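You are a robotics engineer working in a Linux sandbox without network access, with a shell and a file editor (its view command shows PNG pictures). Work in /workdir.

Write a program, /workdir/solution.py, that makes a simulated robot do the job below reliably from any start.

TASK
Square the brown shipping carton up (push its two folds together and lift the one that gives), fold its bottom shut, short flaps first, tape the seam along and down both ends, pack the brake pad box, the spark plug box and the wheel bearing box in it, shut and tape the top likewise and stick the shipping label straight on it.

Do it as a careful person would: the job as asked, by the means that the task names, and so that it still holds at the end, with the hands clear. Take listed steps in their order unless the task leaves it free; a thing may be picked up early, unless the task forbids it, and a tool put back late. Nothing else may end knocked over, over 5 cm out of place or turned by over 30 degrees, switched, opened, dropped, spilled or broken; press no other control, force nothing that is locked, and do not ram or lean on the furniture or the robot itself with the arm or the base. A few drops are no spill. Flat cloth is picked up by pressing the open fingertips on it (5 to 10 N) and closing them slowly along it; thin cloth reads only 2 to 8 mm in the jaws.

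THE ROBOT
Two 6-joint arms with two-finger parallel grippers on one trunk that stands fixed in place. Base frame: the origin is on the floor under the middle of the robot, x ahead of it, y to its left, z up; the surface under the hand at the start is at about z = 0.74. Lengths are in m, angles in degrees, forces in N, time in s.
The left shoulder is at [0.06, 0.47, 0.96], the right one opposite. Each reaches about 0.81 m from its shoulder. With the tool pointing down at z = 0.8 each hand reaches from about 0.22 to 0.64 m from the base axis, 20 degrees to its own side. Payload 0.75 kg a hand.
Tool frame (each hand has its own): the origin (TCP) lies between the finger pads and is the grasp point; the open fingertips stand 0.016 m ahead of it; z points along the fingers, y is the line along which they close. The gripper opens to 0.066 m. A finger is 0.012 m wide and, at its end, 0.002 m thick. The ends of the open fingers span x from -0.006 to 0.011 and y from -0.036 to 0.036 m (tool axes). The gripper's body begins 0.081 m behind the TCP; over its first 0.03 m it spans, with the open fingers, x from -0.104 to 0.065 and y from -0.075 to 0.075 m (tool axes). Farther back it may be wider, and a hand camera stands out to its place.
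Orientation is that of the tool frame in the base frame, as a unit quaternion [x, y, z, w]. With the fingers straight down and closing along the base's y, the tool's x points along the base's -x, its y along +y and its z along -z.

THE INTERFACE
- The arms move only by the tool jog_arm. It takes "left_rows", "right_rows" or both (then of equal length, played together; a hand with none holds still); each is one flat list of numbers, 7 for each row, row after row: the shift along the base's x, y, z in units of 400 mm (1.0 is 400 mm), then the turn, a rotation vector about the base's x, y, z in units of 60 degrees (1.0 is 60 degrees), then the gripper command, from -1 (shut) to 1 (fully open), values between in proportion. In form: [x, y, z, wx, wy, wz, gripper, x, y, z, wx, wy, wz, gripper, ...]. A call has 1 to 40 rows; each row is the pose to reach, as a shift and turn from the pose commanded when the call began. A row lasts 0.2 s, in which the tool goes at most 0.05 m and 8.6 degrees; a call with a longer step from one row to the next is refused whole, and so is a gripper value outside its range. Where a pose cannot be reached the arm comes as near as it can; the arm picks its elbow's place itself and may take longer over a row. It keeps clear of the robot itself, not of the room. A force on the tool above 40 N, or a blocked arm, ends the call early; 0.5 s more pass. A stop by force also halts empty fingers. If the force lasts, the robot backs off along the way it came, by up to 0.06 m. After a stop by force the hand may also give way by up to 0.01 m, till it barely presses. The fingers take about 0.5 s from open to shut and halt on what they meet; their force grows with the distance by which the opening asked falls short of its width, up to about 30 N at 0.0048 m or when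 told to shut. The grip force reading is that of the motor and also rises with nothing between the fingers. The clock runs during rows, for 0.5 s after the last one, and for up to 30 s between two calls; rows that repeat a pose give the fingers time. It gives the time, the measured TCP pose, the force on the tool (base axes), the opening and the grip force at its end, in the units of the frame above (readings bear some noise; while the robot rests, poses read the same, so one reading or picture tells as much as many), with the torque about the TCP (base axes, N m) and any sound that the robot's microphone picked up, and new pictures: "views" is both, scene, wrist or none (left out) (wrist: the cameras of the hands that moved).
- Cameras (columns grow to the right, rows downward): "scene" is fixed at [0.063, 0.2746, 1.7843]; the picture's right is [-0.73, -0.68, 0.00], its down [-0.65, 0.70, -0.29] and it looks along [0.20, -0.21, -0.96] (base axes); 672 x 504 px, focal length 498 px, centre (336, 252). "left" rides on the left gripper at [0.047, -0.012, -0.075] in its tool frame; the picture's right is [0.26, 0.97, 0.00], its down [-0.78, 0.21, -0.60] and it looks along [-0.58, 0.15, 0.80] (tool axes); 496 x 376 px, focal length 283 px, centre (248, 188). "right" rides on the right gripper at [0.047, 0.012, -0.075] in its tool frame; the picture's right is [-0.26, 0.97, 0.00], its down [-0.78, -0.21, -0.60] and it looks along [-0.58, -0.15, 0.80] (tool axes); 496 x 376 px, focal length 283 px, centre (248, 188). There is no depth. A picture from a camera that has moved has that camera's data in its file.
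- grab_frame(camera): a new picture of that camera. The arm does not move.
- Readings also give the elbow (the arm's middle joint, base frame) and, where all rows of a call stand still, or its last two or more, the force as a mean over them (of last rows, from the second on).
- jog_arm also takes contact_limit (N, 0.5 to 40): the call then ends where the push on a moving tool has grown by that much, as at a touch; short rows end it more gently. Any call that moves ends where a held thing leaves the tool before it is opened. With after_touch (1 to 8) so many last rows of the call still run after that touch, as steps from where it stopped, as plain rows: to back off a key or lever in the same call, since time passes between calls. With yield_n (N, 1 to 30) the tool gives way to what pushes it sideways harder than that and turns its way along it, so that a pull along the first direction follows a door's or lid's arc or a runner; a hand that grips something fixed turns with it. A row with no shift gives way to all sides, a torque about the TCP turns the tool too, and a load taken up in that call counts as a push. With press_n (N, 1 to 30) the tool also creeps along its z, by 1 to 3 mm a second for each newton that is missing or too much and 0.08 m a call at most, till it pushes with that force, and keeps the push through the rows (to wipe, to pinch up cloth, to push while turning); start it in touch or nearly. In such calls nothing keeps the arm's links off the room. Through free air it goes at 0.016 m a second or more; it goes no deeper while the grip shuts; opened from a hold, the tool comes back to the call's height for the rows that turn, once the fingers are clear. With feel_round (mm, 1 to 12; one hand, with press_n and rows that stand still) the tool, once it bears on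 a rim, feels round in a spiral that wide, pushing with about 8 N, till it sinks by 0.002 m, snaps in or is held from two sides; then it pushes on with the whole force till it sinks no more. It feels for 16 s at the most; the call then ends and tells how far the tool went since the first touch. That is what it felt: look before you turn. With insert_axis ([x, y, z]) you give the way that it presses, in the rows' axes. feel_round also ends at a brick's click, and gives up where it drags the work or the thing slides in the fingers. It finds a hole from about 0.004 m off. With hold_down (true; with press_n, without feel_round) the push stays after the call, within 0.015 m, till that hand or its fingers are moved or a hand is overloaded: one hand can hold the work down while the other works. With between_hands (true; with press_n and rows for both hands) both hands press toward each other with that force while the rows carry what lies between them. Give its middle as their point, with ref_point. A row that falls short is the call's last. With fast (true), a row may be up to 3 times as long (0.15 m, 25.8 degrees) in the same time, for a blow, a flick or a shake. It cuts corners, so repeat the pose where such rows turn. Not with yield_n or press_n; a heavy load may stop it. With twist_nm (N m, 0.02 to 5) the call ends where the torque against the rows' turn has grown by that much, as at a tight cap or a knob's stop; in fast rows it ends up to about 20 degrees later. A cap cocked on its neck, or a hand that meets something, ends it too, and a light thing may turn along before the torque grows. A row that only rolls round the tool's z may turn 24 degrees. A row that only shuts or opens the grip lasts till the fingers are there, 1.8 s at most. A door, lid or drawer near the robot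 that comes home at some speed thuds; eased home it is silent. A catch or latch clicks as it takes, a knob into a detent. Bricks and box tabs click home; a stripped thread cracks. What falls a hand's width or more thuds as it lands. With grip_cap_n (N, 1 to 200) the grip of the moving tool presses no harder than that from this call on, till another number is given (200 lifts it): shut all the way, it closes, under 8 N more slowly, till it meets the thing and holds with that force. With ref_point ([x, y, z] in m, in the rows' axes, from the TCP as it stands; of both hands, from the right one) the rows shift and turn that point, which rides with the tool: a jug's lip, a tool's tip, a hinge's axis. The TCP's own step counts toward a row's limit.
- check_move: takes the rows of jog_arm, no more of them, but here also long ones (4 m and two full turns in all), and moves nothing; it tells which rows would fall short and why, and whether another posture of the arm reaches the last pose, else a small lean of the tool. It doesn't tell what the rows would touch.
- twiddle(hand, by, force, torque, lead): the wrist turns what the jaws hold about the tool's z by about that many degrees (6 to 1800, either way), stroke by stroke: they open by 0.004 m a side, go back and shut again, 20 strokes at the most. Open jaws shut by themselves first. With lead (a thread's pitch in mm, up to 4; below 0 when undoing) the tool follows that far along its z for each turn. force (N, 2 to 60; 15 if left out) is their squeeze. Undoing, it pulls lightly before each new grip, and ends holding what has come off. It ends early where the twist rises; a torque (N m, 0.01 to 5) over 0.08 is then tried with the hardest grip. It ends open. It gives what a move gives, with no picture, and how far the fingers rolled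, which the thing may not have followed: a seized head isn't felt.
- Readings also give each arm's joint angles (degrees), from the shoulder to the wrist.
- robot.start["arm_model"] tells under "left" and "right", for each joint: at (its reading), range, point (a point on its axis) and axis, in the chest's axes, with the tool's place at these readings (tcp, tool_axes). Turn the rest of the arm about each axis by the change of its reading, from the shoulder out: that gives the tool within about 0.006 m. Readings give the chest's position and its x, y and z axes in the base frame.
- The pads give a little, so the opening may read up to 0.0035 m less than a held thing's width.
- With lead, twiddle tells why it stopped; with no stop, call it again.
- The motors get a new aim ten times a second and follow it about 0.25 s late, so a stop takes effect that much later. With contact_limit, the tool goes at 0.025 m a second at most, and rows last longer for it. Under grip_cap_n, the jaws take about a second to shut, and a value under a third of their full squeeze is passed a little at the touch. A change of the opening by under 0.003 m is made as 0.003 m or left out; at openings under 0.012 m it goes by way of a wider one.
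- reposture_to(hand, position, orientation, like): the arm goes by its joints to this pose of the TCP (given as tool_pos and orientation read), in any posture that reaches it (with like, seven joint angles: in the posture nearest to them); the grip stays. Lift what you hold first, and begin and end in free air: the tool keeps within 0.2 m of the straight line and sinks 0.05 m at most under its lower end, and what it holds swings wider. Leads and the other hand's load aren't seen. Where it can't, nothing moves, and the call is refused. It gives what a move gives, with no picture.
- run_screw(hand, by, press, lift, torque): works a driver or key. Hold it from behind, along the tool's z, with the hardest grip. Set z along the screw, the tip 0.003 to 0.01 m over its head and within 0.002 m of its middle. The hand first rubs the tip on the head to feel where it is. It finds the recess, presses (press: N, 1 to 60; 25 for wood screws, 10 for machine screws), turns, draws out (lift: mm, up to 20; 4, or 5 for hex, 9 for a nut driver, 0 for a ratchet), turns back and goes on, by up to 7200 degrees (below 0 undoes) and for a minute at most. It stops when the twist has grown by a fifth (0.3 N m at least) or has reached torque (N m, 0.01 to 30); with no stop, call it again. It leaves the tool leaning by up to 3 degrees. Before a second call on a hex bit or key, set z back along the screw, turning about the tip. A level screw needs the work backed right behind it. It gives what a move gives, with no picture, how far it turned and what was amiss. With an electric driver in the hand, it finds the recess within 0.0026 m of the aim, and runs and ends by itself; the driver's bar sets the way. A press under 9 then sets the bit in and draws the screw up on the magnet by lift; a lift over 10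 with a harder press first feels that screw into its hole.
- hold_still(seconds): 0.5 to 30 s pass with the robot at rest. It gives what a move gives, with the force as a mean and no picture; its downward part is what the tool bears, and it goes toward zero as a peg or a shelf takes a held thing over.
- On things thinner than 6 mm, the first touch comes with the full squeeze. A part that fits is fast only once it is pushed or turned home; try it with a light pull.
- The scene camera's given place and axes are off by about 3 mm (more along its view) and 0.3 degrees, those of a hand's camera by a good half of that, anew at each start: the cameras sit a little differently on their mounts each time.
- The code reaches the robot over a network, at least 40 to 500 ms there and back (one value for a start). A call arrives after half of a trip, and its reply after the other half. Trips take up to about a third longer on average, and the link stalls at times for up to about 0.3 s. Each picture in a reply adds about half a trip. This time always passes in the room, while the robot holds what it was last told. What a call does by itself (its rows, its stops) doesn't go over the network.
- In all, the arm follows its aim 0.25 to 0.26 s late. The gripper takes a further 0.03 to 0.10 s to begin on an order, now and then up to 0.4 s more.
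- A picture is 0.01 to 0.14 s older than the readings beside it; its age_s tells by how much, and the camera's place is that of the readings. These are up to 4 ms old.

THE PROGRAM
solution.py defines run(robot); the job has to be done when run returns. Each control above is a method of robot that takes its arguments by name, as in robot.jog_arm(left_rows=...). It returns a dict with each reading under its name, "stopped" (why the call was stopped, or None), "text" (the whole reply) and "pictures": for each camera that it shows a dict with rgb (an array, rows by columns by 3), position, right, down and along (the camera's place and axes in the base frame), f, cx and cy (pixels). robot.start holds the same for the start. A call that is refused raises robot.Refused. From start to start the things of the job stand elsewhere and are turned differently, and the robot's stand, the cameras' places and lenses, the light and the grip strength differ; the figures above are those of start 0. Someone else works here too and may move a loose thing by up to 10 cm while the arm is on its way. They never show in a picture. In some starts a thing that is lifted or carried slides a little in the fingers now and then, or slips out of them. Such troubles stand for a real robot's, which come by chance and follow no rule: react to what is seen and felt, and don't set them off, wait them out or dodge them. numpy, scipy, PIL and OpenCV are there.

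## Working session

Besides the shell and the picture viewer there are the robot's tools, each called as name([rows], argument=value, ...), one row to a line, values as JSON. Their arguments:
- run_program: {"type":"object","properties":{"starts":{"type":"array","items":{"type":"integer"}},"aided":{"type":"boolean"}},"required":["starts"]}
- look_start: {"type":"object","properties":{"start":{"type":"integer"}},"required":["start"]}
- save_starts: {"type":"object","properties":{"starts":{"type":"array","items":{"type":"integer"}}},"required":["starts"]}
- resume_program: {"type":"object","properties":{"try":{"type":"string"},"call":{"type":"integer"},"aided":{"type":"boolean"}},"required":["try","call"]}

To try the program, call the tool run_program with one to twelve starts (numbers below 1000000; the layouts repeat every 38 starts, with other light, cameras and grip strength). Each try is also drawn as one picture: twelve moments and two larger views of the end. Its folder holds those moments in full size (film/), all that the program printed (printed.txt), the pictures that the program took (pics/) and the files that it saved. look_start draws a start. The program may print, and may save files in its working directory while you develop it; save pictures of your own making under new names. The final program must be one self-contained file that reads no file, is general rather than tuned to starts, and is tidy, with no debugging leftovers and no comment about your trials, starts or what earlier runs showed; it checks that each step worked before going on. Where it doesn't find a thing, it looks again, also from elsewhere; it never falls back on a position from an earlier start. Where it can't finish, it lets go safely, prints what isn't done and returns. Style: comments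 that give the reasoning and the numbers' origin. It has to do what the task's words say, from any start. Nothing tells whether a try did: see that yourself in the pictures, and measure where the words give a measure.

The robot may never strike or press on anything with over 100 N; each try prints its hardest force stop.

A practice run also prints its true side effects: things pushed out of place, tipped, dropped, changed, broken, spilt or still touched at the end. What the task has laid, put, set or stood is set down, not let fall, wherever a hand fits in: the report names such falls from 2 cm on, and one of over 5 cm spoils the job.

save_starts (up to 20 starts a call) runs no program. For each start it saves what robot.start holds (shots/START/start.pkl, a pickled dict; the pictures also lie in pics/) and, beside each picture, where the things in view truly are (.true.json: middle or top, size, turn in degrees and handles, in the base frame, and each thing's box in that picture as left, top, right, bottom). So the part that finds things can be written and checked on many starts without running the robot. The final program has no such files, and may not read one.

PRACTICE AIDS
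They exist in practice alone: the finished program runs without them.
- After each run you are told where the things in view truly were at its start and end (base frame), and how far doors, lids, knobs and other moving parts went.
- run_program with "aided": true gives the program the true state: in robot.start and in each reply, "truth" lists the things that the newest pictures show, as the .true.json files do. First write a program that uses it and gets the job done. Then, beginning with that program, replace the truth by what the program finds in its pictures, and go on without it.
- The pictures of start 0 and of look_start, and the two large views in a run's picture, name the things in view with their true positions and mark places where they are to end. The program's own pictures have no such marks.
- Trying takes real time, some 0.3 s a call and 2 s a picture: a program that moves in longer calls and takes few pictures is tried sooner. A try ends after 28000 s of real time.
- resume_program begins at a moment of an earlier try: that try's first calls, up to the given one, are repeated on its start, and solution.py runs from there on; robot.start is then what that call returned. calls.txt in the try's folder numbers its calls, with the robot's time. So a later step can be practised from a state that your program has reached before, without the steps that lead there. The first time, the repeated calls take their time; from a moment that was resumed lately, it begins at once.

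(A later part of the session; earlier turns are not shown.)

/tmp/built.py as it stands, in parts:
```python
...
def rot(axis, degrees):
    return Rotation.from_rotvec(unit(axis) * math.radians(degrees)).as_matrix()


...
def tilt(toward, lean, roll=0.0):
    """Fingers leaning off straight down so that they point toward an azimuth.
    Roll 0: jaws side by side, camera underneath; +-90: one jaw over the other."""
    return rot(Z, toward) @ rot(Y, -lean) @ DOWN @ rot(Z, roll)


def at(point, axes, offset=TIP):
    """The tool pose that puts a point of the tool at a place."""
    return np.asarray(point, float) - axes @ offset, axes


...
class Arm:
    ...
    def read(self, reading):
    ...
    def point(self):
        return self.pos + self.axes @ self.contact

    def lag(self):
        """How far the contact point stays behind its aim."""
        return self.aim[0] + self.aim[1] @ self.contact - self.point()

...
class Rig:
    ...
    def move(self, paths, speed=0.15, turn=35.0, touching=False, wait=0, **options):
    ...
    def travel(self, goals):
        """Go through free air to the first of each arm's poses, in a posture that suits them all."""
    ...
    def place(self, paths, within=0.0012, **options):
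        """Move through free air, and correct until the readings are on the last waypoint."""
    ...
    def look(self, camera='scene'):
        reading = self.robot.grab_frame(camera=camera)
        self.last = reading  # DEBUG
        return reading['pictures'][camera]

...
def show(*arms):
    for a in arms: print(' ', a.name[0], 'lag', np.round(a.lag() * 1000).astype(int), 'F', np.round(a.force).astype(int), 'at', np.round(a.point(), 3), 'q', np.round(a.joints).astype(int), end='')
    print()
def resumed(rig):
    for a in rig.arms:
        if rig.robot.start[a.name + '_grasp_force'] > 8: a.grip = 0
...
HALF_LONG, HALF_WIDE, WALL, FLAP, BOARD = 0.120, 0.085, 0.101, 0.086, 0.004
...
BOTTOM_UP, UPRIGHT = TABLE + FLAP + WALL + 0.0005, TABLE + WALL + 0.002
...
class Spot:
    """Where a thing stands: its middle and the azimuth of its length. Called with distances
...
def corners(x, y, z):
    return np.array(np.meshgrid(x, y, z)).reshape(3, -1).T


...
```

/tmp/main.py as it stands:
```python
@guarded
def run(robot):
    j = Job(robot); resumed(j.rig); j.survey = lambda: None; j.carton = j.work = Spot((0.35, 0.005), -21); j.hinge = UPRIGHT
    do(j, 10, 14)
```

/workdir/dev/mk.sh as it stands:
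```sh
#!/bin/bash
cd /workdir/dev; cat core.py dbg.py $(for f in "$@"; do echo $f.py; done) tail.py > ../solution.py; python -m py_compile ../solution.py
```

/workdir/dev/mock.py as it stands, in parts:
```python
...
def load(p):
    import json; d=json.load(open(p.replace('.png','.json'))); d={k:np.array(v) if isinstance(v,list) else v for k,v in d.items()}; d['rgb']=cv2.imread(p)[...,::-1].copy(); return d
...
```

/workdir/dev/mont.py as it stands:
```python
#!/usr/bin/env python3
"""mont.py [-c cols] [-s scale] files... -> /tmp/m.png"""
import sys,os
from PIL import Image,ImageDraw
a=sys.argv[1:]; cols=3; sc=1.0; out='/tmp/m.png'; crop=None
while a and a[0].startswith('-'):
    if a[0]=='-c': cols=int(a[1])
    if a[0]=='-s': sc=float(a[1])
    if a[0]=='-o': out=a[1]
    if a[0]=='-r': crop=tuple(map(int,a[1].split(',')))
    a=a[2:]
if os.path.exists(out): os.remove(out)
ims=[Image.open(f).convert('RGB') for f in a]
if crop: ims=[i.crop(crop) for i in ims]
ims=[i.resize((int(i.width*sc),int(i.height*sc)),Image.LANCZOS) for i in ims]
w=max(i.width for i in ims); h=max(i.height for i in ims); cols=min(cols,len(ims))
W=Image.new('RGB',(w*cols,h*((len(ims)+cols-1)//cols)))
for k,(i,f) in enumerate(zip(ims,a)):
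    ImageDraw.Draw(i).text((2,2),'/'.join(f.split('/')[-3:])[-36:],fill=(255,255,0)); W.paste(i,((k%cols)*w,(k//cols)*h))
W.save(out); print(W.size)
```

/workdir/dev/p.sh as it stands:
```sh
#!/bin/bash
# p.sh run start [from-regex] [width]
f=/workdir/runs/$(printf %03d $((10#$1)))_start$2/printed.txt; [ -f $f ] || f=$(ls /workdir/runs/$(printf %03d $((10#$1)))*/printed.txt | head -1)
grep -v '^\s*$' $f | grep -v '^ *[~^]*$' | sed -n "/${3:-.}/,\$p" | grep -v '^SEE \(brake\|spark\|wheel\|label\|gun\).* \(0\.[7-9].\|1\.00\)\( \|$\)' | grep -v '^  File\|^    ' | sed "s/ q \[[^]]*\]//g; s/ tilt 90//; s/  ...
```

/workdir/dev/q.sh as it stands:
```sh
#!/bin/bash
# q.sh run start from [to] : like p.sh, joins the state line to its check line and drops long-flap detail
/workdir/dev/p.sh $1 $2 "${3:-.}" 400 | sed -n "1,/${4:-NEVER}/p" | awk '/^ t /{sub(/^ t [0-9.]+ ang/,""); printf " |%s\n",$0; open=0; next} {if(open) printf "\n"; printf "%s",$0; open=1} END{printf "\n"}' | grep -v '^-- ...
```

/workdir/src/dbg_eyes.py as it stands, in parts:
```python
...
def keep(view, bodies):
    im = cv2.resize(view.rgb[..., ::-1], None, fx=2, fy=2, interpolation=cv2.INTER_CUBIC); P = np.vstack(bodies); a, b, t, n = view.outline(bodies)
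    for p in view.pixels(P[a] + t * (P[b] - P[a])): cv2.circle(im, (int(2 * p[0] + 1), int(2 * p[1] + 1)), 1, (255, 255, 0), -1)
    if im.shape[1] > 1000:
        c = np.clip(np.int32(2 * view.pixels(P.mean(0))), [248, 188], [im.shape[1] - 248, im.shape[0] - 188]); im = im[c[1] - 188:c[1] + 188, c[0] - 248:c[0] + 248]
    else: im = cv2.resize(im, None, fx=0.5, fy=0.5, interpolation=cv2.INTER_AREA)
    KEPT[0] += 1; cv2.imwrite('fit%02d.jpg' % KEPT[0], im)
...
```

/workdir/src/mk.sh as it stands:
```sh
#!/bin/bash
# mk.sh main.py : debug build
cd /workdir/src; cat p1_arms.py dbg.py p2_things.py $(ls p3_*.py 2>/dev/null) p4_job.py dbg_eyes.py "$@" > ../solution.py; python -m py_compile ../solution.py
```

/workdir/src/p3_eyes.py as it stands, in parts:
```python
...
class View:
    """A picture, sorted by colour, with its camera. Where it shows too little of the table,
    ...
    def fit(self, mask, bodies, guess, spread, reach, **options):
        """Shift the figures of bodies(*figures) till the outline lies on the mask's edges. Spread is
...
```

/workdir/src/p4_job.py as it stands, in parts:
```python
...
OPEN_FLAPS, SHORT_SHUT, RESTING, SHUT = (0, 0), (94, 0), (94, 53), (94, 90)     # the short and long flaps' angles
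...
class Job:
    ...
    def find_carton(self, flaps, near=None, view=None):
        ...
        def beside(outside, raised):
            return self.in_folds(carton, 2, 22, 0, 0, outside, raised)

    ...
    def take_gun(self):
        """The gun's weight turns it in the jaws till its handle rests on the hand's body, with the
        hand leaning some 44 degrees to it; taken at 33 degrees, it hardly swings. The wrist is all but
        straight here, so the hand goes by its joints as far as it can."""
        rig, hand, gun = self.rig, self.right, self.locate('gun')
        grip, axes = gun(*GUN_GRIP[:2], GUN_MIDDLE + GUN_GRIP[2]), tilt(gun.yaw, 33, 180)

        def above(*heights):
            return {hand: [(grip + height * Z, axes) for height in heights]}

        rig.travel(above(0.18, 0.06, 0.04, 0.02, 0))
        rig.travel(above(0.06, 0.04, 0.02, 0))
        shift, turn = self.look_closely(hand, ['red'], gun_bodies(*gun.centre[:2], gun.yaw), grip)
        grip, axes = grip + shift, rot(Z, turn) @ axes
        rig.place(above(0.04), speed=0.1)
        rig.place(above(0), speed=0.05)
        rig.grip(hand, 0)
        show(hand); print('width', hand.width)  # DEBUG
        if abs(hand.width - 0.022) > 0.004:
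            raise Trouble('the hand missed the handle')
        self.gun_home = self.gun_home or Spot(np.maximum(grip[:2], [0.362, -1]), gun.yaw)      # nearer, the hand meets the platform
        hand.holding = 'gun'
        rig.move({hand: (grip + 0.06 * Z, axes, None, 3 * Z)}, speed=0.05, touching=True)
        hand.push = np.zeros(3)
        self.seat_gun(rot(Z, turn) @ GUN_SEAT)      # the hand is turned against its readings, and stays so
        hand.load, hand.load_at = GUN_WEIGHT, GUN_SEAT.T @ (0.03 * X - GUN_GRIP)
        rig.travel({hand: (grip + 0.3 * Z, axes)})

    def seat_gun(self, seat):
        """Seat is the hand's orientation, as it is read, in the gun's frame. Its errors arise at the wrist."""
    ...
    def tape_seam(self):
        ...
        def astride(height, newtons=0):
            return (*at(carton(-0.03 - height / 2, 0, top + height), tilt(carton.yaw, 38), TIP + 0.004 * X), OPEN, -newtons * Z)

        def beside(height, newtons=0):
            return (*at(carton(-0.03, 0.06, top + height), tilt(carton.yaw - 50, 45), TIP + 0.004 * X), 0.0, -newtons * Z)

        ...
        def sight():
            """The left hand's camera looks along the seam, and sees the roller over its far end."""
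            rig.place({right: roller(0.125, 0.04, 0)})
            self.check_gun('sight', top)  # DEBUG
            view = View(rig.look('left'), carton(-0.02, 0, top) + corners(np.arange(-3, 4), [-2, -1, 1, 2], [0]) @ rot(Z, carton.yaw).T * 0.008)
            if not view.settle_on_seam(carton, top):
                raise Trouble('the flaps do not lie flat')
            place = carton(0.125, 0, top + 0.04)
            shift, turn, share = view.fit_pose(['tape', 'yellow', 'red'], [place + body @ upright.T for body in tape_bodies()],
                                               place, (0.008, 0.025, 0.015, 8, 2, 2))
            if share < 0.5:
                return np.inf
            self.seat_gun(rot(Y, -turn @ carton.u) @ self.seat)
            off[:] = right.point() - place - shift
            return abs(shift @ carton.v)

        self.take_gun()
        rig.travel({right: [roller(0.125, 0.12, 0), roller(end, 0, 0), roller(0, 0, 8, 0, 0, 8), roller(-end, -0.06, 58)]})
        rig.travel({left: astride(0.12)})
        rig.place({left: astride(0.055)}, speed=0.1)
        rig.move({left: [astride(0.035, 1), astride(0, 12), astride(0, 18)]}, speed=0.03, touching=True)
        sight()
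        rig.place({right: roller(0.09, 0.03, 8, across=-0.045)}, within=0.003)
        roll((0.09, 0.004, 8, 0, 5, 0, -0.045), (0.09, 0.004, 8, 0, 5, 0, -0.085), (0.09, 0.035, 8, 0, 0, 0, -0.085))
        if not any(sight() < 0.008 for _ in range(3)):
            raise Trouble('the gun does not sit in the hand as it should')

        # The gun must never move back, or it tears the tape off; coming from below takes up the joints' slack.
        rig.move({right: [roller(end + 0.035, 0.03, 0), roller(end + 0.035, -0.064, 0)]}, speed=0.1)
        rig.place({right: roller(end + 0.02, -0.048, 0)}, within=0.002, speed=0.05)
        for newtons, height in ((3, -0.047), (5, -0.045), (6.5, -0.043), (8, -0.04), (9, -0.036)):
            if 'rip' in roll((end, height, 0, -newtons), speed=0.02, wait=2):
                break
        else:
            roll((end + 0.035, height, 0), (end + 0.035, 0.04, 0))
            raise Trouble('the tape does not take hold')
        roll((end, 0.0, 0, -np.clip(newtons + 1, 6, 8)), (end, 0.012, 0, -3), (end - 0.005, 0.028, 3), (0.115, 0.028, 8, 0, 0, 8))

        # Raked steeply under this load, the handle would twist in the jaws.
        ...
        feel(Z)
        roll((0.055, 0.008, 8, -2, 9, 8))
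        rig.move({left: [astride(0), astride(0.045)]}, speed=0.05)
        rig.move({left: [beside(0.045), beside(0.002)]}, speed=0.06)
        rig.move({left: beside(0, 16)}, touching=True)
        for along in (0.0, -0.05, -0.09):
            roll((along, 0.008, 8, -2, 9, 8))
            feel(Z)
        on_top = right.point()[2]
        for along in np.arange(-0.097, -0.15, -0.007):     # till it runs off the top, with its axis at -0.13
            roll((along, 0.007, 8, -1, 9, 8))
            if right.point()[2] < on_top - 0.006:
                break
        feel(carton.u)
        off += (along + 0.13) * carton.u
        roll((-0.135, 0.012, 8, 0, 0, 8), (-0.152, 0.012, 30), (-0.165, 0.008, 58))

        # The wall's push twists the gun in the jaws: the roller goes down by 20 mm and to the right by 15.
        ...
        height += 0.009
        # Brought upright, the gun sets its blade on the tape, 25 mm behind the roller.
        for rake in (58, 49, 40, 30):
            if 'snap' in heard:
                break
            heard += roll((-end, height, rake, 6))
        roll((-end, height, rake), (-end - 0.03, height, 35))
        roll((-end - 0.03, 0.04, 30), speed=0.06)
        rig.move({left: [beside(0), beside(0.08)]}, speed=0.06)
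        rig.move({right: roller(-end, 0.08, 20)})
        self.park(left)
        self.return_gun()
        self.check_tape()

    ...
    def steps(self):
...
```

```bash
cd /workdir && W=170 dev/q.sh 091 7 | grep -v CLIP; dev/mont.py -c 3 -s 1 $(ls runs/091_start7/fit*.jpg | tail -3)
```

```text
===== fold the tops short flaps 834.6
SEE carton (.3542,.0098,-21.5) .85 corner 90.1
-- plough l [-3 -2 -2] F [-4 8 3] r [2 -5 4] F [10 9 3] | 87.7 [.331, -.07, .792] 158 {backB 90, frontB 90, leftB 92, leftT 46, rightB 90, rightT 34} 
-- shut l [5 -2 4] F [-2 -5 2] r [-5 5 8] F [-3 -8 2] | 87.7 [.33, -.07, .792] 158 {backB 90, frontB 90, leftB 92, leftT 54, rightT 52} 
-- deep l [-1 1 -2] F [5 3 8] r [-3 1 3] F [4 12 1] | 87.7 [.329, -.072, .792] 157 {backB 90, frontB 90, frontT -4, leftB 92, leftT 147, rightB 90, rightT 154} 
-- short done l [0 0 0] F [0 0 -2] r [0 0 0] F [-4 -4 -2] | 87.7 [.327, -.073, .792] 156 {backB 90, frontB 90, leftB 92, leftT 94, rightB 90, rightT 95} 
===== fold the tops long flaps 889
SEE carton (.3529,.0057,-23.2) .87 corner 91.1
-- (90, .06) l [7 4 2] F [0 0 6] r [1 -3 -1] F [-2 -4 6] | 87.7 [.326, -.075, .792] 156 {backT 88, frontT 84, leftT 90, rightT 94} 
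-- long done l [0 0 0] F [0 0 -4] r [0 0 0] F [0 0 -3] | 87.7 [.326, -.075, .792] 156 {backB 90, backT 53, frontB 90, frontT 49, leftB 92, leftT 90, rightT 94} 
===== tape the top 949.7
SEE carton (.3522,.0032,-23.5) .86 corner 91
close [2. 16. -9.] [.5 -3.1 1.6] .67
 r [1 0 0] F [-2 0 5]
width .0218
-- sight | rol 123 -1 42 | F -2 -4 -6 | TRUE 125 -4 44 psi -0 hv -28 t96 box 7 5 w21.8 
seam [0. 0. -0.] [.4 -.4 2.5] [.49 .12]
close [-9. -2. 8.] [10.2 8.5 .3] .77
-- 90 35 8 0 0 0 -85 | rol 96 -50 43 | F 0 0 -7 | TRUE 95 -90 31 psi 7 hv -83 t88 w21.8 
-- sight | rol 130 37 51 | F -5 -9 -8 | TRUE 127 -1 39 psi -1 hv 1 t89 box 9 4 w21.8 
seam [0. 0. -0.] [.4 -.4 2.5] [.48 .12]
close [-3. -2. 3.] [1.4 -.1 3.6] .8
-- 136 -47 0 -3 | rol 154 48 -40 | F 13 13 28 | TRUE 138 -2 -95 psi -3 hv -3 t90 w18.4 
-- 136 -45 0 -5 | rol 152 47 -40 | F 12 7 23 | TRUE 139 -3 -95 psi -2 hv -3 t90 w18.4 
-- 136 -43 0 -6 | rol 142 46 -39 | F 11 5 25 | TRUE 138 -1 -95 psi -1 hv -0 t90 w18.4 
-- 136 -40 0 -8 | rol 124 48 -38 | F 9 4 22 | TRUE 139 3 -95 psi 4 hv 3 t88 w18.5 
-- 136 -36 0 -9 | rol 120 49 -38 | F 7 0 22 | TRUE 138 0 -94 psi 4 hv 4 t88 w18.4 
-- 171 40 0 | rol 162 7 -39 | F 9 12 -3 | TRUE 142 -50 -87 psi -5 hv -19 t83 w18.5 
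Traceback (most recent call last):
<run_path>.Trouble: the tape does not take hold
(1488, 376)
```

View /tmp/m.png

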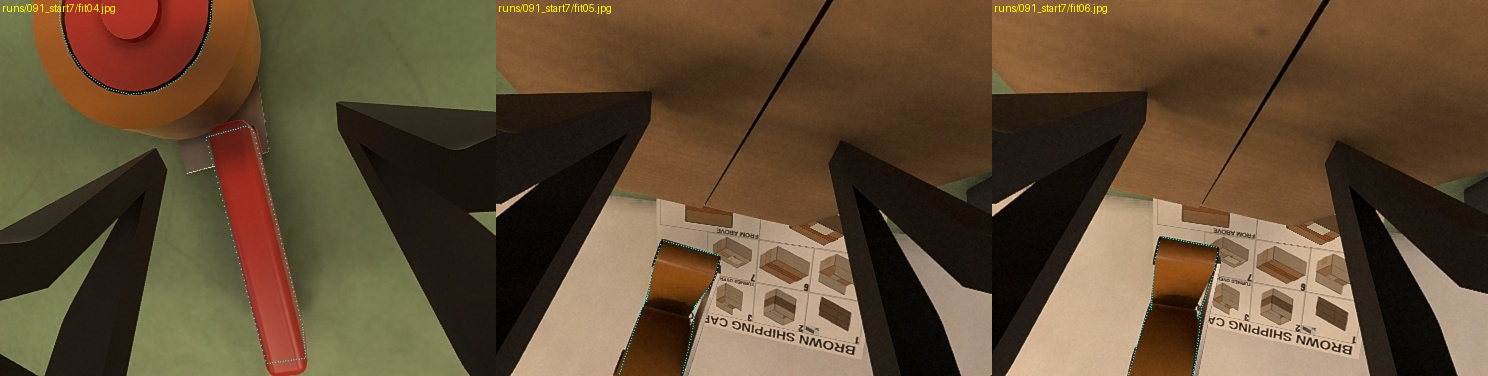

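```bash
cd /workdir && tail -32 runs/091_start7/calls.txt | tr '\n' ';'; ls runs/091_start7/film; ls runs/091_start7/pics | tail -12; python - <<'E'
import pickle,numpy as np
S=pickle.load(open('runs/091_start7/truths.pkl','rb'))
for s in S[-9:]:
    for t in s[3]:
        if 'gun' in t['name'] or 'leaflet' in t['name']: print({k:v for k,v in t.items() if k!='box'})
E
```

```text
407 1019.0 s jog_arm;408 1020.1 s jog_arm;409 1021.2 s jog_arm;410 1022.4 s jog_arm;411 1022.8 s grab_frame;412 1023.4 s grab_frame;413 1025.5 s jog_arm;414 1026.7 s jog_arm;415 1027.8 s jog_arm;416 1032.3 s jog_arm;417 1032.7 s grab_frame;418 1034.5 s jog_arm;419 1035.7 s jog_arm;420 1036.1 s grab_frame;421 1036.7 s grab_frame;422 1039.5 s jog_arm;423 1041.3 s jog_arm;424 1042.4 s jog_arm;425 1043.5 s jog_arm;426 1044.6 s jog_arm;427 1046.7 s jog_arm;428 1047.2 s grab_frame;429 1048.9 s jog_arm;430 1049.2 s grab_frame;431 1050.9 s jog_arm;432 1051.3 s grab_frame;433 1053.0 s jog_arm;434 1053.4 s grab_frame;435 1055.1 s jog_arm;436 1055.5 s grab_frame;437 1060.4 s jog_arm;438 1060.8 s grab_frame;00_643s.png
01_753s.png
02_843s.png
03_870s.png
04_916s.png
05_922s.png
06_928s.png
07_958s.png
08_1023s.png
09_1047s.png
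10_1053s.png
11_1061s.png
479_scene.json
479_scene.png
481_scene.json
481_scene.png
483_scene.json
483_scene.png
485_scene.json
485_scene.png
487_scene.json
487_scene.png
489_scene.json
489_scene.png
{'name': 'red tape gun', 'centre': [0.513, -0.082, 1.032], 'size': [0.307, 0.125, 0.058], 'yaw': 70.0, 'tilt': 96, 'foot_top_z': [0.876, 1.188], 'handles': [[0.494, -0.084, 1.126]]}
{'name': 'leaflet', 'centre': [0.812, -0.03, 0.873], 'size': [0.42, 0.193, 0.265], 'yaw': -90.0, 'tilt': 0, 'foot_top_z': [0.74, 1.005]}
{'name': 'red tape gun', 'centre': [0.442, -0.125, 1.024], 'size': [0.307, 0.125, 0.058], 'yaw': -39.0, 'tilt': 88, 'foot_top_z': [0.864, 1.185], 'handles': [[0.417, -0.111, 1.115]]}
{'name': 'red tape gun', 'centre': [0.525, -0.067, 1.027], 'size': [0.307, 0.125, 0.058], 'yaw': -170.0, 'tilt': 89, 'foot_top_z': [0.872, 1.182], 'handles': [[0.511, -0.06, 1.121]]}
{'name': 'leaflet', 'centre': [0.812, -0.03, 0.873], 'size': [0.42, 0.193, 0.265], 'yaw': -90.0, 'tilt': 0, 'foot_top_z': [0.74, 1.005]}
{'name': 'red tape gun', 'centre': [0.538, -0.076, 0.89], 'size': [0.307, 0.125, 0.058], 'yaw': 158.0, 'tilt': 90, 'foot_top_z': [0.733, 1.047], 'handles': [[0.527, -0.072, 0.985]]}
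{'name': 'leaflet', 'centre': [0.812, -0.03, 0.873], 'size': [0.42, 0.193, 0.265], 'yaw': -90.0, 'tilt': 0, 'foot_top_z': [0.74, 1.005]}
{'name': 'red tape gun', 'centre': [0.537, -0.076, 0.891], 'size': [0.307, 0.125, 0.058], 'yaw': 159.0, 'tilt': 90, 'foot_top_z': [0.735, 1.047], 'handles': [[0.525, -0.071, 0.985]]}
{'name': 'leaflet', 'centre': [0.812, -0.03, 0.873], 'size': [0.42, 0.193, 0.265], 'yaw': -90.0, 'tilt': 0, 'foot_top_z': [0.74, 1.005]}
{'name': 'red tape gun', 'centre': [0.533, -0.072, 0.893], 'size': [0.307, 0.125, 0.058], 'yaw': 178.0, 'tilt': 90, 'foot_top_z': [0.739, 1.047], 'handles': [[0.518, -0.066, 0.987]]}
{'name': 'leaflet', 'centre': [0.812, -0.03, 0.873], 'size': [0.42, 0.193, 0.265], 'yaw': -90.0, 'tilt': 0, 'foot_top_z': [0.74, 1.005]}
{'name': 'red tape gun', 'centre': [0.526, -0.063, 0.897], 'size': [0.307, 0.125, 0.058], 'yaw': -39.0, 'tilt': 88, 'foot_top_z': [0.739, 1.054], 'handles': [[0.504, -0.055, 0.989]]}
{'name': 'leaflet', 'centre': [0.812, -0.03, 0.873], 'size': [0.42, 0.193, 0.265], 'yaw': -90.0, 'tilt': 0, 'foot_top_z': [0.74, 1.005]}
{'name': 'red tape gun', 'centre': [0.525, -0.063, 0.897], 'size': [0.307, 0.125, 0.058], 'yaw': -39.0, 'tilt': 88, 'foot_top_z': [0.739, 1.055], 'handles': [[0.504, -0.054, 0.989]]}
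{'name': 'leaflet', 'centre': [0.812, -0.03, 0.873], 'size': [0.42, 0.193, 0.265], 'yaw': -90.0, 'tilt': 0, 'foot_top_z': [0.74, 1.005]}
{'name': 'red tape gun', 'centre': [0.536, -0.106, 0.895], 'size': [0.307, 0.125, 0.058], 'yaw': -153.0, 'tilt': 83, 'foot_top_z': [0.734, 1.057], 'handles': [[0.533, -0.092, 0.989]]}
{'name': 'leaflet', 'centre': [0.812, -0.03, 0.873], 'size': [0.42, 0.193, 0.265], 'yaw': -90.0, 'tilt': 0, 'foot_top_z': [0.74, 1.005]}
```

```bash
cd /workdir && grep -n -A14 'close \[-3' runs/091_start7/printed.txt | cut -c1-260; dev/mont.py -c 2 -s 1 runs/091_start7/film/08* runs/091_start7/film/09* runs/091_start7/film/10* runs/091_start7/film/11*
```

```text
46:close [-3. -2.  3.] [ 1.4 -0.1  3.6] 0.8
47--- 136 -47 0 -3 | rol 154 48 -40 | F 13 13 28 | TRUE 138 -2 -95 psi -3 hv -3 t90  w18.4 
48--- 136 -45 0 -5 | rol 152 47 -40 | F 12 7 23 | TRUE 139 -3 -95 psi -2 hv -3 t90  w18.4 
49--- 136 -43 0 -6 | rol 142 46 -39 | F 11 5 25 | TRUE 138 -1 -95 psi -1 hv -0 t90  w18.4 
50--- 136 -40 0 -8 | rol 124 48 -38 | F 9 4 22 | TRUE 139 3 -95 psi 4 hv 3 t88  w18.5 
51--- 136 -36 0 -9 | rol 120 49 -38 | F 7 0 22 | TRUE 138 0 -94 psi 4 hv 4 t88  w18.4 
52--- 171 40 0 | rol 162 7 -39 | F 9 12 -3 | TRUE 142 -50 -87 psi -5 hv -19 t83  w18.5 
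53-Traceback (most recent call last):
54-  File "solution.py", line 412, in run
55-    try: f(robot)
56-         ~^^^^^^^
57-  File "solution.py", line 1578, in run
58-    do(j, 10, 14)
59-    ~~^^^^^^^^^^^
60-  File "solution.py", line 1574, in do
(1280, 800)
```

View /tmp/m.png

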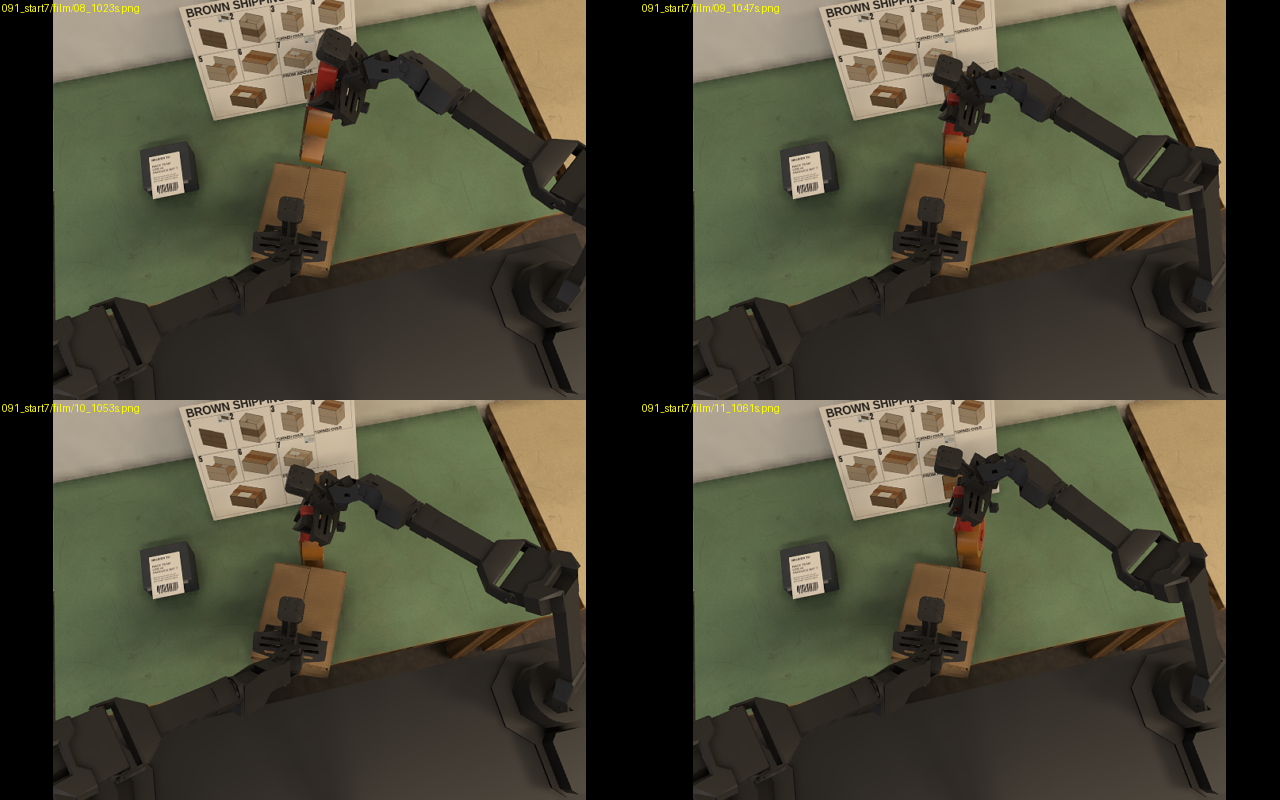

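```bash
cd /workdir && ls runs/087_start7/pics | grep right | head; ls runs/086_start7/pics | grep right | head -4;  dev/mont.py -c 3 -s 0.8 $(ls runs/087_start7/pics/*right.png | tail -6)
```

```text
160_right.json
160_right.png
184_right.json
184_right.png
190_right.json
190_right.png
197_right.json
197_right.png
208_right.json
208_right.png
160_right.json
160_right.png
(1188, 600)
```

View /tmp/m.png

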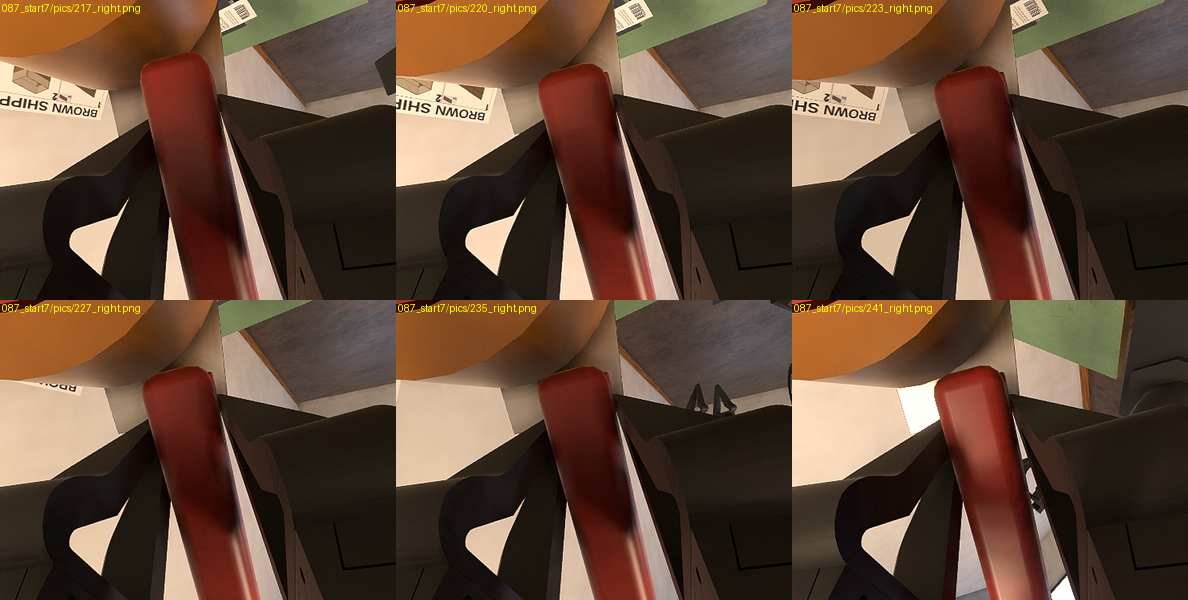

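```bash
cd /workdir
cat >> src/dbg_eyes.py <<'E'
def held(rig, what=''):
    R = rig.right; v = View(rig.look('right'), R.pos[None]); rgb = v.rgb.astype(np.float32) + 4
    mask = np.clip(0.5 + (cv2.GaussianBlur(np.log(rgb[..., 0] / rgb[..., 1]), (0, 0), 0.7) - 0.45) / 0.3, 0, 1)
    mask *= np.clip(0.5 + (cv2.GaussianBlur(np.log(rgb[..., 2] / rgb[..., 1]), (0, 0), 0.7) + 0.3) / 0.3, 0, 1)
    P = np.vstack([corners([-0.085, -0.0255], [-0.0115, 0.0115], [-0.009, 0.009]), corners([-0.085, -0.029], [-0.008, 0.008], [-0.0135, 0.0135])]) + [0, -0.017, 0]
    def bodies(x, z, seat, y, yaw):
        return [R.pos + (P - [x, y, z]) @ rot(Z, yaw) @ tilt(0, seat, 180) @ R.axes.T]
    best = max((v.fit(mask, bodies, (x0, 0, 44, -0.017, 0), (0.02, 0.02, 10, 0.003, 2), 0.012) for x0 in (-0.042, -0.055)), key=lambda f: f[1])
    if what == 'keep': keep(v, bodies(*best[0]))
    print('  held', what, 'x %.1f z %.1f seat %.1f' % tuple(best[0][:3] * [1000, 1000, 1]), '%.2f' % best[1], 'w%.1f' % (1000 * R.width), 't', rig.time)
E
python - <<'E'
s=open('src/p4_job.py').read()
s=s.replace("""        show(hand); print('width', hand.width)  # DEBUG
""","""        held(rig, 'keep')  # DEBUG
""")
s=s.replace("""        hand.push = np.zeros(3)
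        self.seat_gun""","""        held(rig, 'lifted')  # DEBUG
        hand.push = np.zeros(3)
        self.seat_gun""")
s=s.replace("""        rig.travel({hand: (grip + 0.3 * Z, axes)})
""","""        rig.travel({hand: (grip + 0.3 * Z, axes)})
        held(rig, 'high')  # DEBUG
""")
s=s.replace("""        rig.travel({left: astride(0.12)})
""","""        held(rig, 'keep')  # DEBUG
        rig.travel({left: astride(0.12)})
""")
s=s.replace("""            self.check_gun('sight', top)  # DEBUG
""","""            self.check_gun('sight', top); held(rig)  # DEBUG
""")
s=s.replace("""        for newtons, height in ((3, -0.047)""","""        held(rig, 'far')  # DEBUG
        for newtons, height in ((3, -0.047)""")
s=s.replace("""        on_top = right.point()[2]
""","""        held(rig, 'top')  # DEBUG
        on_top = right.point()[2]
""")
s=s.replace("""        rig.move({left: [beside(0), beside(0.08)]}""","""        held(rig, 'cut')  # DEBUG
        rig.move({left: [beside(0), beside(0.08)]}""")
open('src/p4_job.py','w').write(s)
E
sed -i 's/do(j, 10, 14)/do(j, 12, 14)/' /tmp/main.py; src/mk.sh /tmp/main.py; grep -n ' 9[45][0-9]\.' runs/091_start7/calls.txt
```

```text
384:384 944.9 s hold_still
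385:385 948.4 s jog_arm
386:386 949.7 s jog_arm
387:387 950.1 s grab_frame
388:388 958.0 s jog_arm
389:389 958.4 s grab_frame
390:390 959.3 s grab_frame
```

resume_program(try="091_start7", call=386, aided=true)

```text
start 7: the program ran to its end; ended at 1181 s after 109 calls; force stops 0; side effects: none; picture: runs/092_start7/film.png
truly, at the start (base frame, m): brown shipping carton middle [0.458, 0.055, 0.742], turned -90.0 degrees; brake pad box middle [0.442, 0.303, 0.755], turned 40.0 degrees; brown shipping carton inside top [0.413, 0.055, 0.828], turned -90.0 degrees; spark plug box middle [0.332, 0.224, 0.752], turned 38.0 degrees; wheel bearing box middle [0.323, -0.34, 0.752], turned -84.0 degrees; shipping label middle [0.543, 0.305, 0.815], turned -90.0 degrees; brown shipping carton back bottom flap middle [0.364, -0.115, 0.752], turned to 0.0 degrees (shut 90.0, open 0.0); brown shipping carton back wall middle [0.458, -0.115, 0.752], turned to 178.0 degrees (shut 90.0, open 0.0); brown shipping carton front bottom flap middle [0.364, 0.055, 0.742], turned to 0.0 degrees (shut 90.0, open 0.0); brown shipping carton left bottom flap middle [0.368, 0.09, 0.749], turned to 0.0 degrees (shut 90.0, open 0.0); brown shipping carton left wall middle [0.458, 0.09, 0.749], turned to 2.0 degrees (shut 90.0, open 0.0); brown shipping carton back top flap middle [0.552, -0.115, 0.752], turned to 0.0 degrees (shut 90.0, open 0.0); label feeder middle [0.569, 0.305, 0.777], turned -90.0 degrees; brown shipping carton left top flap middle [0.548, 0.09, 0.749], turned to 0.0 degrees (shut 90.0, open 0.0); brown shipping carton front top flap middle [0.552, 0.055, 0.742], turned to 0.0 degrees (shut 90.0, open 0.0); red tape gun middle [0.482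, -0.381, 0.769], turned 10.0 degrees
truly, at the end (base frame, m): brown shipping carton middle [0.33, -0.079, 0.792], turned 156.0 degrees; shipping label middle [0.543, 0.305, 0.815], turned -90.0 degrees
truly, parts that move: brown shipping carton back bottom flap turns from 90 (shut) to 0 (open) degrees: 0 at the start, 0 to 90.2 on the way, 90 at the end; brown shipping carton back wall turns from 90 (shut) to 0 (open) degrees: 178 at the start, 92.1 to 178 on the way, 92.2 at the end; brown shipping carton front bottom flap turns from 90 (shut) to 0 (open) degrees: 0 at the start, 0 to 90.1 on the way, 90 at the end; brown shipping carton left bottom flap turns from 90 (shut) to 0 (open) degrees: 0 at the start, 0 to 92.1 on the way, 91.6 at the end; brown shipping carton left wall turns from 90 (shut) to 0 (open) degrees: 2 at the start, 2 to 87.9 on the way, 87.8 at the end; brown shipping carton back top flap turns from 90 (shut) to 0 (open) degrees: 0 at the start, 0 to 90.4 on the way, 90.4 at the end; brown shipping carton left top flap turns from 90 (shut) to 0 (open) degrees: 0 at the start, 0 to 148 on the way, 91.2 at the end; brown shipping carton front top flap turns from 90 (shut) to 0 (open) degrees: 0 at the start, -5.1 to 90.3 on the way, 90.2 at the end
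```

```bash
cd /workdir && W=170 dev/q.sh 092 7 | grep -v CLIP; dev/mont.py -c 3 -s 1 $(ls runs/092_start7/fit*.jpg | sed -n '2,4p')
```

```text
===== tape the top 949.7
SEE carton (.3522,.0033,-23.5) .87 corner 90.9
close [1. 16. -7.] [.5 2.1 3.2] .65
 held keep x -28.7 z -13.3 seat 31.9 .14 w21.9 t 982.5
 held lifted x -41.9 z -12.6 seat 46 .08 w21.9 t 985.5
 held high x -41.9 z -13.6 seat 47.3 .16 w21.9 t 993.7
 held keep x -27.3 z -10.1 seat 42.4 .19 w21.9 t 1004.6
-- sight | rol 126 1 39 | F 5 10 -2 | TRUE 134 11 48 psi 1 hv -24 t98 box 9 1 w21.9 
 held x -39.4 z -8.8 seat 47.5 .18 w21.9 t 1022.5
seam [0. 0. -0.] [-0. -.2 3.1] [.51 .12]
close [6. 7. 12.] [11.8 6.5 1.2] .77
-- 90 35 8 0 0 0 -85 | rol 88 -47 48 | F 0 1 -8 | TRUE 95 -89 36 psi 9 hv -81 t89 w21.9 
-- sight | rol 125 35 46 | F 1 1 -8 | TRUE 129 -3 35 psi 1 hv 1 t89 box 9 1 w21.9 
 held x -24 z -8.6 seat 46.3 .28 w21.9 t 1038.7
seam [0. 1. -0.] [-.6 -.1 3.1] [.53 .12]
close [2. -7. -1.] [-.4 .7 3.1] .83
 held far x -22.9 z 2.1 seat 41.6 .23 w21.9 t 1046.9
-- 136 -47 0 -3 | rol 129 40 -42 | F 8 9 -4 | TRUE 139 7 -53 psi 2 hv 5 t90 w21.9 
-- 136 -45 0 -5 | rol 123 40 -40 | F 6 5 -7 | TRUE 138 5 -52 psi 3 hv 6 t90 w22.1 r
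-- 115 28 8 0 0 8 | rol 109 40 33 | F 4 12 -2 | TRUE 112 0 20 psi 9 hv 3 t89 w21.9 rr
-- 85 8 8 -2 9 8 | rol 78 47 24 | F 3 6 11 | TRUE 77 1 10 psi 8 hv 9 t88 w21.9 r
-- 55 8 8 -2 9 8 | rol 45 43 23 | F 3 3 5 | TRUE 43 -6 10 psi 8 hv 9 t86 w21.9 r
-- 0 8 8 -2 9 8 | rol -11 43 24 | F 2 8 7 | TRUE -15 -6 11 psi 7 hv 10 t86 w21.9 rr
-- -50 8 8 -2 9 8 | rol -65 41 25 | F 0 2 5 | TRUE -70 -9 10 psi 7 hv 10 t86 w21.9 r
-- -90 8 8 -2 9 8 | rol -103 43 25 | F 3 -4 3 | TRUE -109 -9 10 psi 7 hv 9 t86 w21.9 r
 held top x -35.2 z -33.8 seat -10.4 .28 w21.9 t 1082.4
-- -97 7 8 -1 9 8 | rol -103 44 25 | F 3 -6 5 | TRUE -110 -9 10 psi 7 hv 10 t85 w21.9 
-- -104 7 8 -1 9 8 | rol -108 43 25 | F 2 -4 5 | TRUE -115 -9 10 psi 7 hv 9 t86 w21.9 
-- -111 7 8 -1 9 8 | rol -126 35 11 | F 0 -2 -2 | TRUE -134 -24 -2 psi 6 hv 10 t82 w21.9 
-- -165 8 58 | rol -164 42 31 | F 8 -11 -5 | TRUE -147 -23 23 psi 57 hv 13 t83 w21.9 
-- -165 -9 58 6 0 0 12 | rol -148 55 4 | F -9 9 -4 | TRUE -135 -14 -6 psi 57 hv 32 t82 w22.3 
-- -155 -9 58 6 0 0 12 | rol -140 53 -3 | F -13 12 -6 | TRUE -137 -22 -20 psi 53 hv 32 t82 w23 
-- -145 -9 58 6 0 0 12 | rol -127 54 -3 | F -11 12 -6 | TRUE -142 -41 -27 psi 48 hv 40 t83 w24.3 
-- -135 -9 58 6 0 0 12 | rol -123 54 -3 | F -12 11 -5 | TRUE -142 -47 -27 psi 47 hv 39 t83 w24.7 
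-- -127 -9 58 6 0 0 12 | rol -120 54 -1 | F -13 11 -5 | TRUE -141 -49 -27 psi 46 hv 38 t84 w25 
-- -124 -18 58 6 0 0 14 | rol -120 59 0 | F -9 4 0 | TRUE -145 -52 -27 psi 46 hv 41 t84 w25.2 s
-- -166 -18 35 | rol -148 58 -9 | F -6 11 -5 | TRUE -155 -20 -28 psi 30 hv 31 t81 w23 
-- -166 40 30 | rol -148 57 48 | F -1 2 -8 | TRUE -156 -15 31 psi 25 hv 31 t81 w23 
 held cut x -43.6 z -7.1 seat 45.2 .29 w23 t 1117.6
SEE carton (.3573,.0000,-23.9) .89 corner 91.3
strip 1
strip .22
Traceback (most recent call last):
<run_path>.Trouble: the tape does not reach down the near end
(1488, 376)
```

```bash
cd /workdir
cat > /tmp/main.py <<'E'
@guarded
def run(robot):
    j = Job(robot); resumed(j.rig); j.carton = j.work = Spot((0.35, 0.005), -21); j.hinge = UPRIGHT
    self = j; rig, right = j.rig, j.right
    carton = j.find_carton(SHUT); top = UPRIGHT + BOARD
    upright = np.c_[-Z, carton.u, -carton.v]; off = np.zeros(3)
    def roller(along, height, rake, forward=0, down=0, steer=0, across=0.0):
        axes = rot(Z, -steer) @ upright @ rot(Z, rake) @ self.seat
        return (*at(carton(along, across, top + height) + off, axes, right.contact), None, forward * carton.u - down * Z)
    def roll(*steps, speed=0.03, wait=0):
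        rig.heard.clear()
        rig.move({right: [roller(*s) for s in steps]}, speed=speed, turn=15, touching=True, wait=wait)
        self.check_gun(steps[-1], top)
    j.take_gun()
    rig.travel({right: [roller(0.125, 0.12, 0), roller(0.136, 0, 0), roller(0, 0, 8, 0, 0, 8), roller(-0.136, -0.06, 58)]})
    for steer, rake in ((0, 8), (12, 8), (-12, 8), (0, -5)):
        print('steer', steer)
        rig.place({right: roller(0.09, 0.04, rake, 0, 0, steer, -0.04)})
        roll((0.09, 0.04, rake, 0, 0, steer, -0.04))
        roll((0.09, 0.012, rake, 0, 6, steer, -0.04)); off[2] -= right.lag()[2]
        for along in (0.09, 0.05, 0.0, -0.08):
            roll((along, 0.012, rake, -1, 9, steer, -0.04)); off[2] -= right.lag()[2]
        rig.move({right: [roller(-0.08, 0.012, rake, 0, 0, steer, -0.04), roller(-0.08, 0.05, rake, 0, 0, steer, -0.04)]})
    rig.look('right')
E
sed -i 's/^def held(rig, what=..):/def held(rig, what=None):\n    return/' src/dbg_eyes.py; src/mk.sh /tmp/main.py; tail -1 runs/092_start7/calls.txt
```

```text
495 1180.6 s grab_frame
```

resume_program(try="092_start7", call=495, aided=true)

```text
start 7: the program ran to its end; ended at 1325 s after 85 calls; force stops 0; side effects: sp gun is still touched; picture: runs/093_start7/film.png
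truly, at the start (base frame, m): brown shipping carton middle [0.458, 0.055, 0.742], turned -90.0 degrees; brake pad box middle [0.442, 0.303, 0.755], turned 40.0 degrees; brown shipping carton inside top [0.413, 0.055, 0.828], turned -90.0 degrees; spark plug box middle [0.332, 0.224, 0.752], turned 38.0 degrees; wheel bearing box middle [0.323, -0.34, 0.752], turned -84.0 degrees; shipping label middle [0.543, 0.305, 0.815], turned -90.0 degrees; brown shipping carton back bottom flap middle [0.364, -0.115, 0.752], turned to 0.0 degrees (shut 90.0, open 0.0); brown shipping carton back wall middle [0.458, -0.115, 0.752], turned to 178.0 degrees (shut 90.0, open 0.0); brown shipping carton front bottom flap middle [0.364, 0.055, 0.742], turned to 0.0 degrees (shut 90.0, open 0.0); brown shipping carton left bottom flap middle [0.368, 0.09, 0.749], turned to 0.0 degrees (shut 90.0, open 0.0); brown shipping carton left wall middle [0.458, 0.09, 0.749], turned to 2.0 degrees (shut 90.0, open 0.0); brown shipping carton back top flap middle [0.552, -0.115, 0.752], turned to 0.0 degrees (shut 90.0, open 0.0); label feeder middle [0.569, 0.305, 0.777], turned -90.0 degrees; brown shipping carton left top flap middle [0.548, 0.09, 0.749], turned to 0.0 degrees (shut 90.0, open 0.0); brown shipping carton front top flap middle [0.552, 0.055, 0.742], turned to 0.0 degrees (shut 90.0, open 0.0); red tape gun middle [0.482, -0.381, 0.769], turned 10.0 degrees
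truly, at the end (base frame, m): brown shipping carton middle [0.341, -0.05, 0.792], turned 157.0 degrees; shipping label middle [0.543, 0.305, 0.815], turned -90.0 degrees; red tape gun middle [0.326, -0.06, 0.899], turned -123.0 degrees; brown shipping carton front top flap middle [0.358, -0.01, 0.843], turned to 90.1 degrees (shut 90.0, open 0.0); brown shipping carton right top flap middle [0.3, 0.063, 0.836], turned to 94.2 degrees (shut 90.0, open 0.0); brown shipping carton back top flap middle [0.386, 0.073, 0.843], turned to 90.2 degrees (shut 90.0, open 0.0); brown shipping carton left top flap middle [0.444, 0.0, 0.839], turned to 90.0 degrees (shut 90.0, open 0.0); brown shipping carton right wall middle [0.26, 0.078, 0.792], turned to 87.8 degrees (shut 90.0, open 0.0); brown shipping carton left wall middle [0.484, -0.015, 0.792], turned to 87.8 degrees (shut 90.0, open 0.0); brown shipping carton back wall middle [0.403, 0.113, 0.792], turned to 92.2 degrees (shut 90.0, open 0.0); label feeder middle [0.569, 0.305, 0.777], turned -90.0 degrees
truly, parts that move: brown shipping carton back bottom flap turns from 90 (shut) to 0 (open) degrees: 0 at the start, 0 to 90 on the way, 90 at the end; brown shipping carton back wall turns from 90 (shut) to 0 (open) degrees: 178 at the start, 92.2 to 178 on the way, 92.2 at the end; brown shipping carton front bottom flap turns from 90 (shut) to 0 (open) degrees: 0 at the start, 0 to 90 on the way, 90 at the end; brown shipping carton left bottom flap turns from 90 (shut) to 0 (open) degrees: 0 at the start, 0 to 91.6 on the way, 91.6 at the end; brown shipping carton left wall turns from 90 (shut) to 0 (open) degrees: 2 at the start, 2 to 87.8 on the way, 87.8 at the end; brown shipping carton back top flap turns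 from 90 (shut) to 0 (open) degrees: 0 at the start, 0 to 90.4 on the way, 90.2 at the end; brown shipping carton left top flap turns from 90 (shut) to 0 (open) degrees: 0 at the start, 0 to 91.6 on the way, 90 at the end; brown shipping carton front top flap turns from 90 (shut) to 0 (open) degrees: 0 at the start, 0 to 90.3 on the way, 90.1 at the end
```

```bash
cd /workdir && W=170 dev/q.sh 093 7 | grep -v CLIP
```

```text
SEE carton (.3571,.0001,-23.9) .89 corner 91.3
close [1. 16. -7.] [.5 1.3 2.9] .71
steer 0
-- 90 40 8 0 0 0 -40 | rol 91 -41 39 | F 1 1 -4 | TRUE 103 -69 46 psi 9 hv -54 t87 w21.8 
-- 90 12 8 0 6 0 -40 | rol 90 -43 3 | F 0 0 1 | TRUE 105 -71 11 psi 9 hv -53 t86 w21.9 
-- 90 12 8 -1 9 0 -40 | rol 91 -37 3 | F 0 1 10 | TRUE 105 -71 11 psi 9 hv -50 t86 w21.9 
-- 50 12 8 -1 9 0 -40 | rol 53 -38 3 | F 2 4 6 | TRUE 63 -73 12 psi 8 hv -51 t85 w21.8 
-- 0 12 8 -1 9 0 -40 | rol 2 -37 4 | F 3 5 7 | TRUE 8 -73 11 psi 8 hv -50 t85 w21.8 
-- -80 12 8 -1 9 0 -40 | rol -79 -41 5 | F 3 -4 3 | TRUE -74 -78 11 psi 7 hv -51 t84 w21.8 
steer 12
-- 90 40 8 0 0 12 -40 | rol 90 -41 33 | F -1 0 -8 | TRUE 94 -78 39 psi 7 hv -53 t84 w21.8 
-- 90 12 8 0 6 12 -40 | rol 92 -39 5 | F 2 2 6 | TRUE 94 -80 11 psi 6 hv -52 t84 w21.9 
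-- 90 12 8 -1 9 12 -40 | rol 93 -37 5 | F 3 2 12 | TRUE 93 -82 12 psi 6 hv -51 t83 w21.9 
-- 50 12 8 -1 9 12 -40 | rol 50 -37 5 | F 2 5 8 | TRUE 49 -82 12 psi 6 hv -51 t83 w21.8 
-- 0 12 8 -1 9 12 -40 | rol 0 -37 6 | F 3 5 8 | TRUE -3 -85 12 psi 5 hv -50 t82 w21.8 
-- -80 12 8 -1 9 12 -40 | rol -72 -43 -1 | F 3 -4 4 | TRUE -82 -110 11 psi 5 hv -44 t74 w21.9 
steer -12
-- 90 40 8 0 0 -12 -40 | rol 90 -40 27 | F -4 -6 -7 | TRUE 117 -92 44 psi 12 hv -43 t78 w21.9 
-- 90 12 8 0 6 -12 -40 | rol 93 -40 -3 | F -1 -1 5 | TRUE 120 -94 13 psi 12 hv -42 t78 w21.9 
-- 90 12 8 -1 9 -12 -40 | rol 92 -36 -4 | F 1 3 10 | TRUE 119 -96 14 psi 12 hv -39 t77 w21.9 
-- 50 12 8 -1 9 -12 -40 | rol 44 -49 -23 | F 2 4 -2 | TRUE 73 -123 5 psi 13 hv -33 t69 w21.9 
-- 0 12 8 -1 9 -12 -40 | rol -3 -54 -48 | F 3 7 -4 | TRUE 23 -136 -15 psi 13 hv -33 t66 w21.9 
-- -80 12 8 -1 9 -12 -40 | rol -82 -54 -69 | F 2 0 0 | TRUE -57 -144 -32 psi 13 hv -30 t62 w21.9 
steer 0
-- 90 40 -5 0 0 0 -40 | rol 89 -38 -39 | F 0 1 -7 | TRUE 105 -128 -11 psi -5 hv -34 t66 w21.9 
-- 90 12 -5 0 6 0 -40 | rol 92 -46 -78 | F 0 0 0 | TRUE 111 -144 -48 psi -4 hv -40 t64 w21.9 
-- 90 12 -5 -1 9 0 -40 | rol 89 -51 -94 | F 1 0 0 | TRUE 107 -152 -64 psi -5 hv -47 t63 w21.9 
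-- 50 12 -5 -1 9 0 -40 | rol 47 -53 -115 | F 5 5 -4 | TRUE 67 -165 -83 psi -5 hv -57 t62 w21.9 
-- 0 12 -5 -1 9 0 -40 | rol 0 -48 -127 | F 3 4 -1 | TRUE 22 -184 -87 psi -5 hv -58 t58 w21.9 
-- -80 12 -5 -1 9 0 -40 | rol -81 -53 -141 | F 3 4 -5 | TRUE -61 -202 -85 psi -6 hv -53 t50 w21.9 
```

```bash
cd /workdir
ls runs/092_start7/pics/*right.png | tr '\n' ' '; dev/mont.py -c 4 -s 0.7 $(ls runs/092_start7/pics/*right.png | tail -10) $(ls runs/093_start7/pics/*right.png | tail -1) runs/087_start7/pics/184_right.png
```

```text
runs/092_start7/pics/445_right.png runs/092_start7/pics/452_right.png runs/092_start7/pics/454_right.png runs/092_start7/pics/456_right.png runs/092_start7/pics/459_right.png runs/092_start7/pics/468_right.png runs/092_start7/pics/480_right.png runs/092_start7/pics/486_right.png runs/092_start7/pics/506_right.png runs/092_start7/pics/533_right.png (1388, 789)
```

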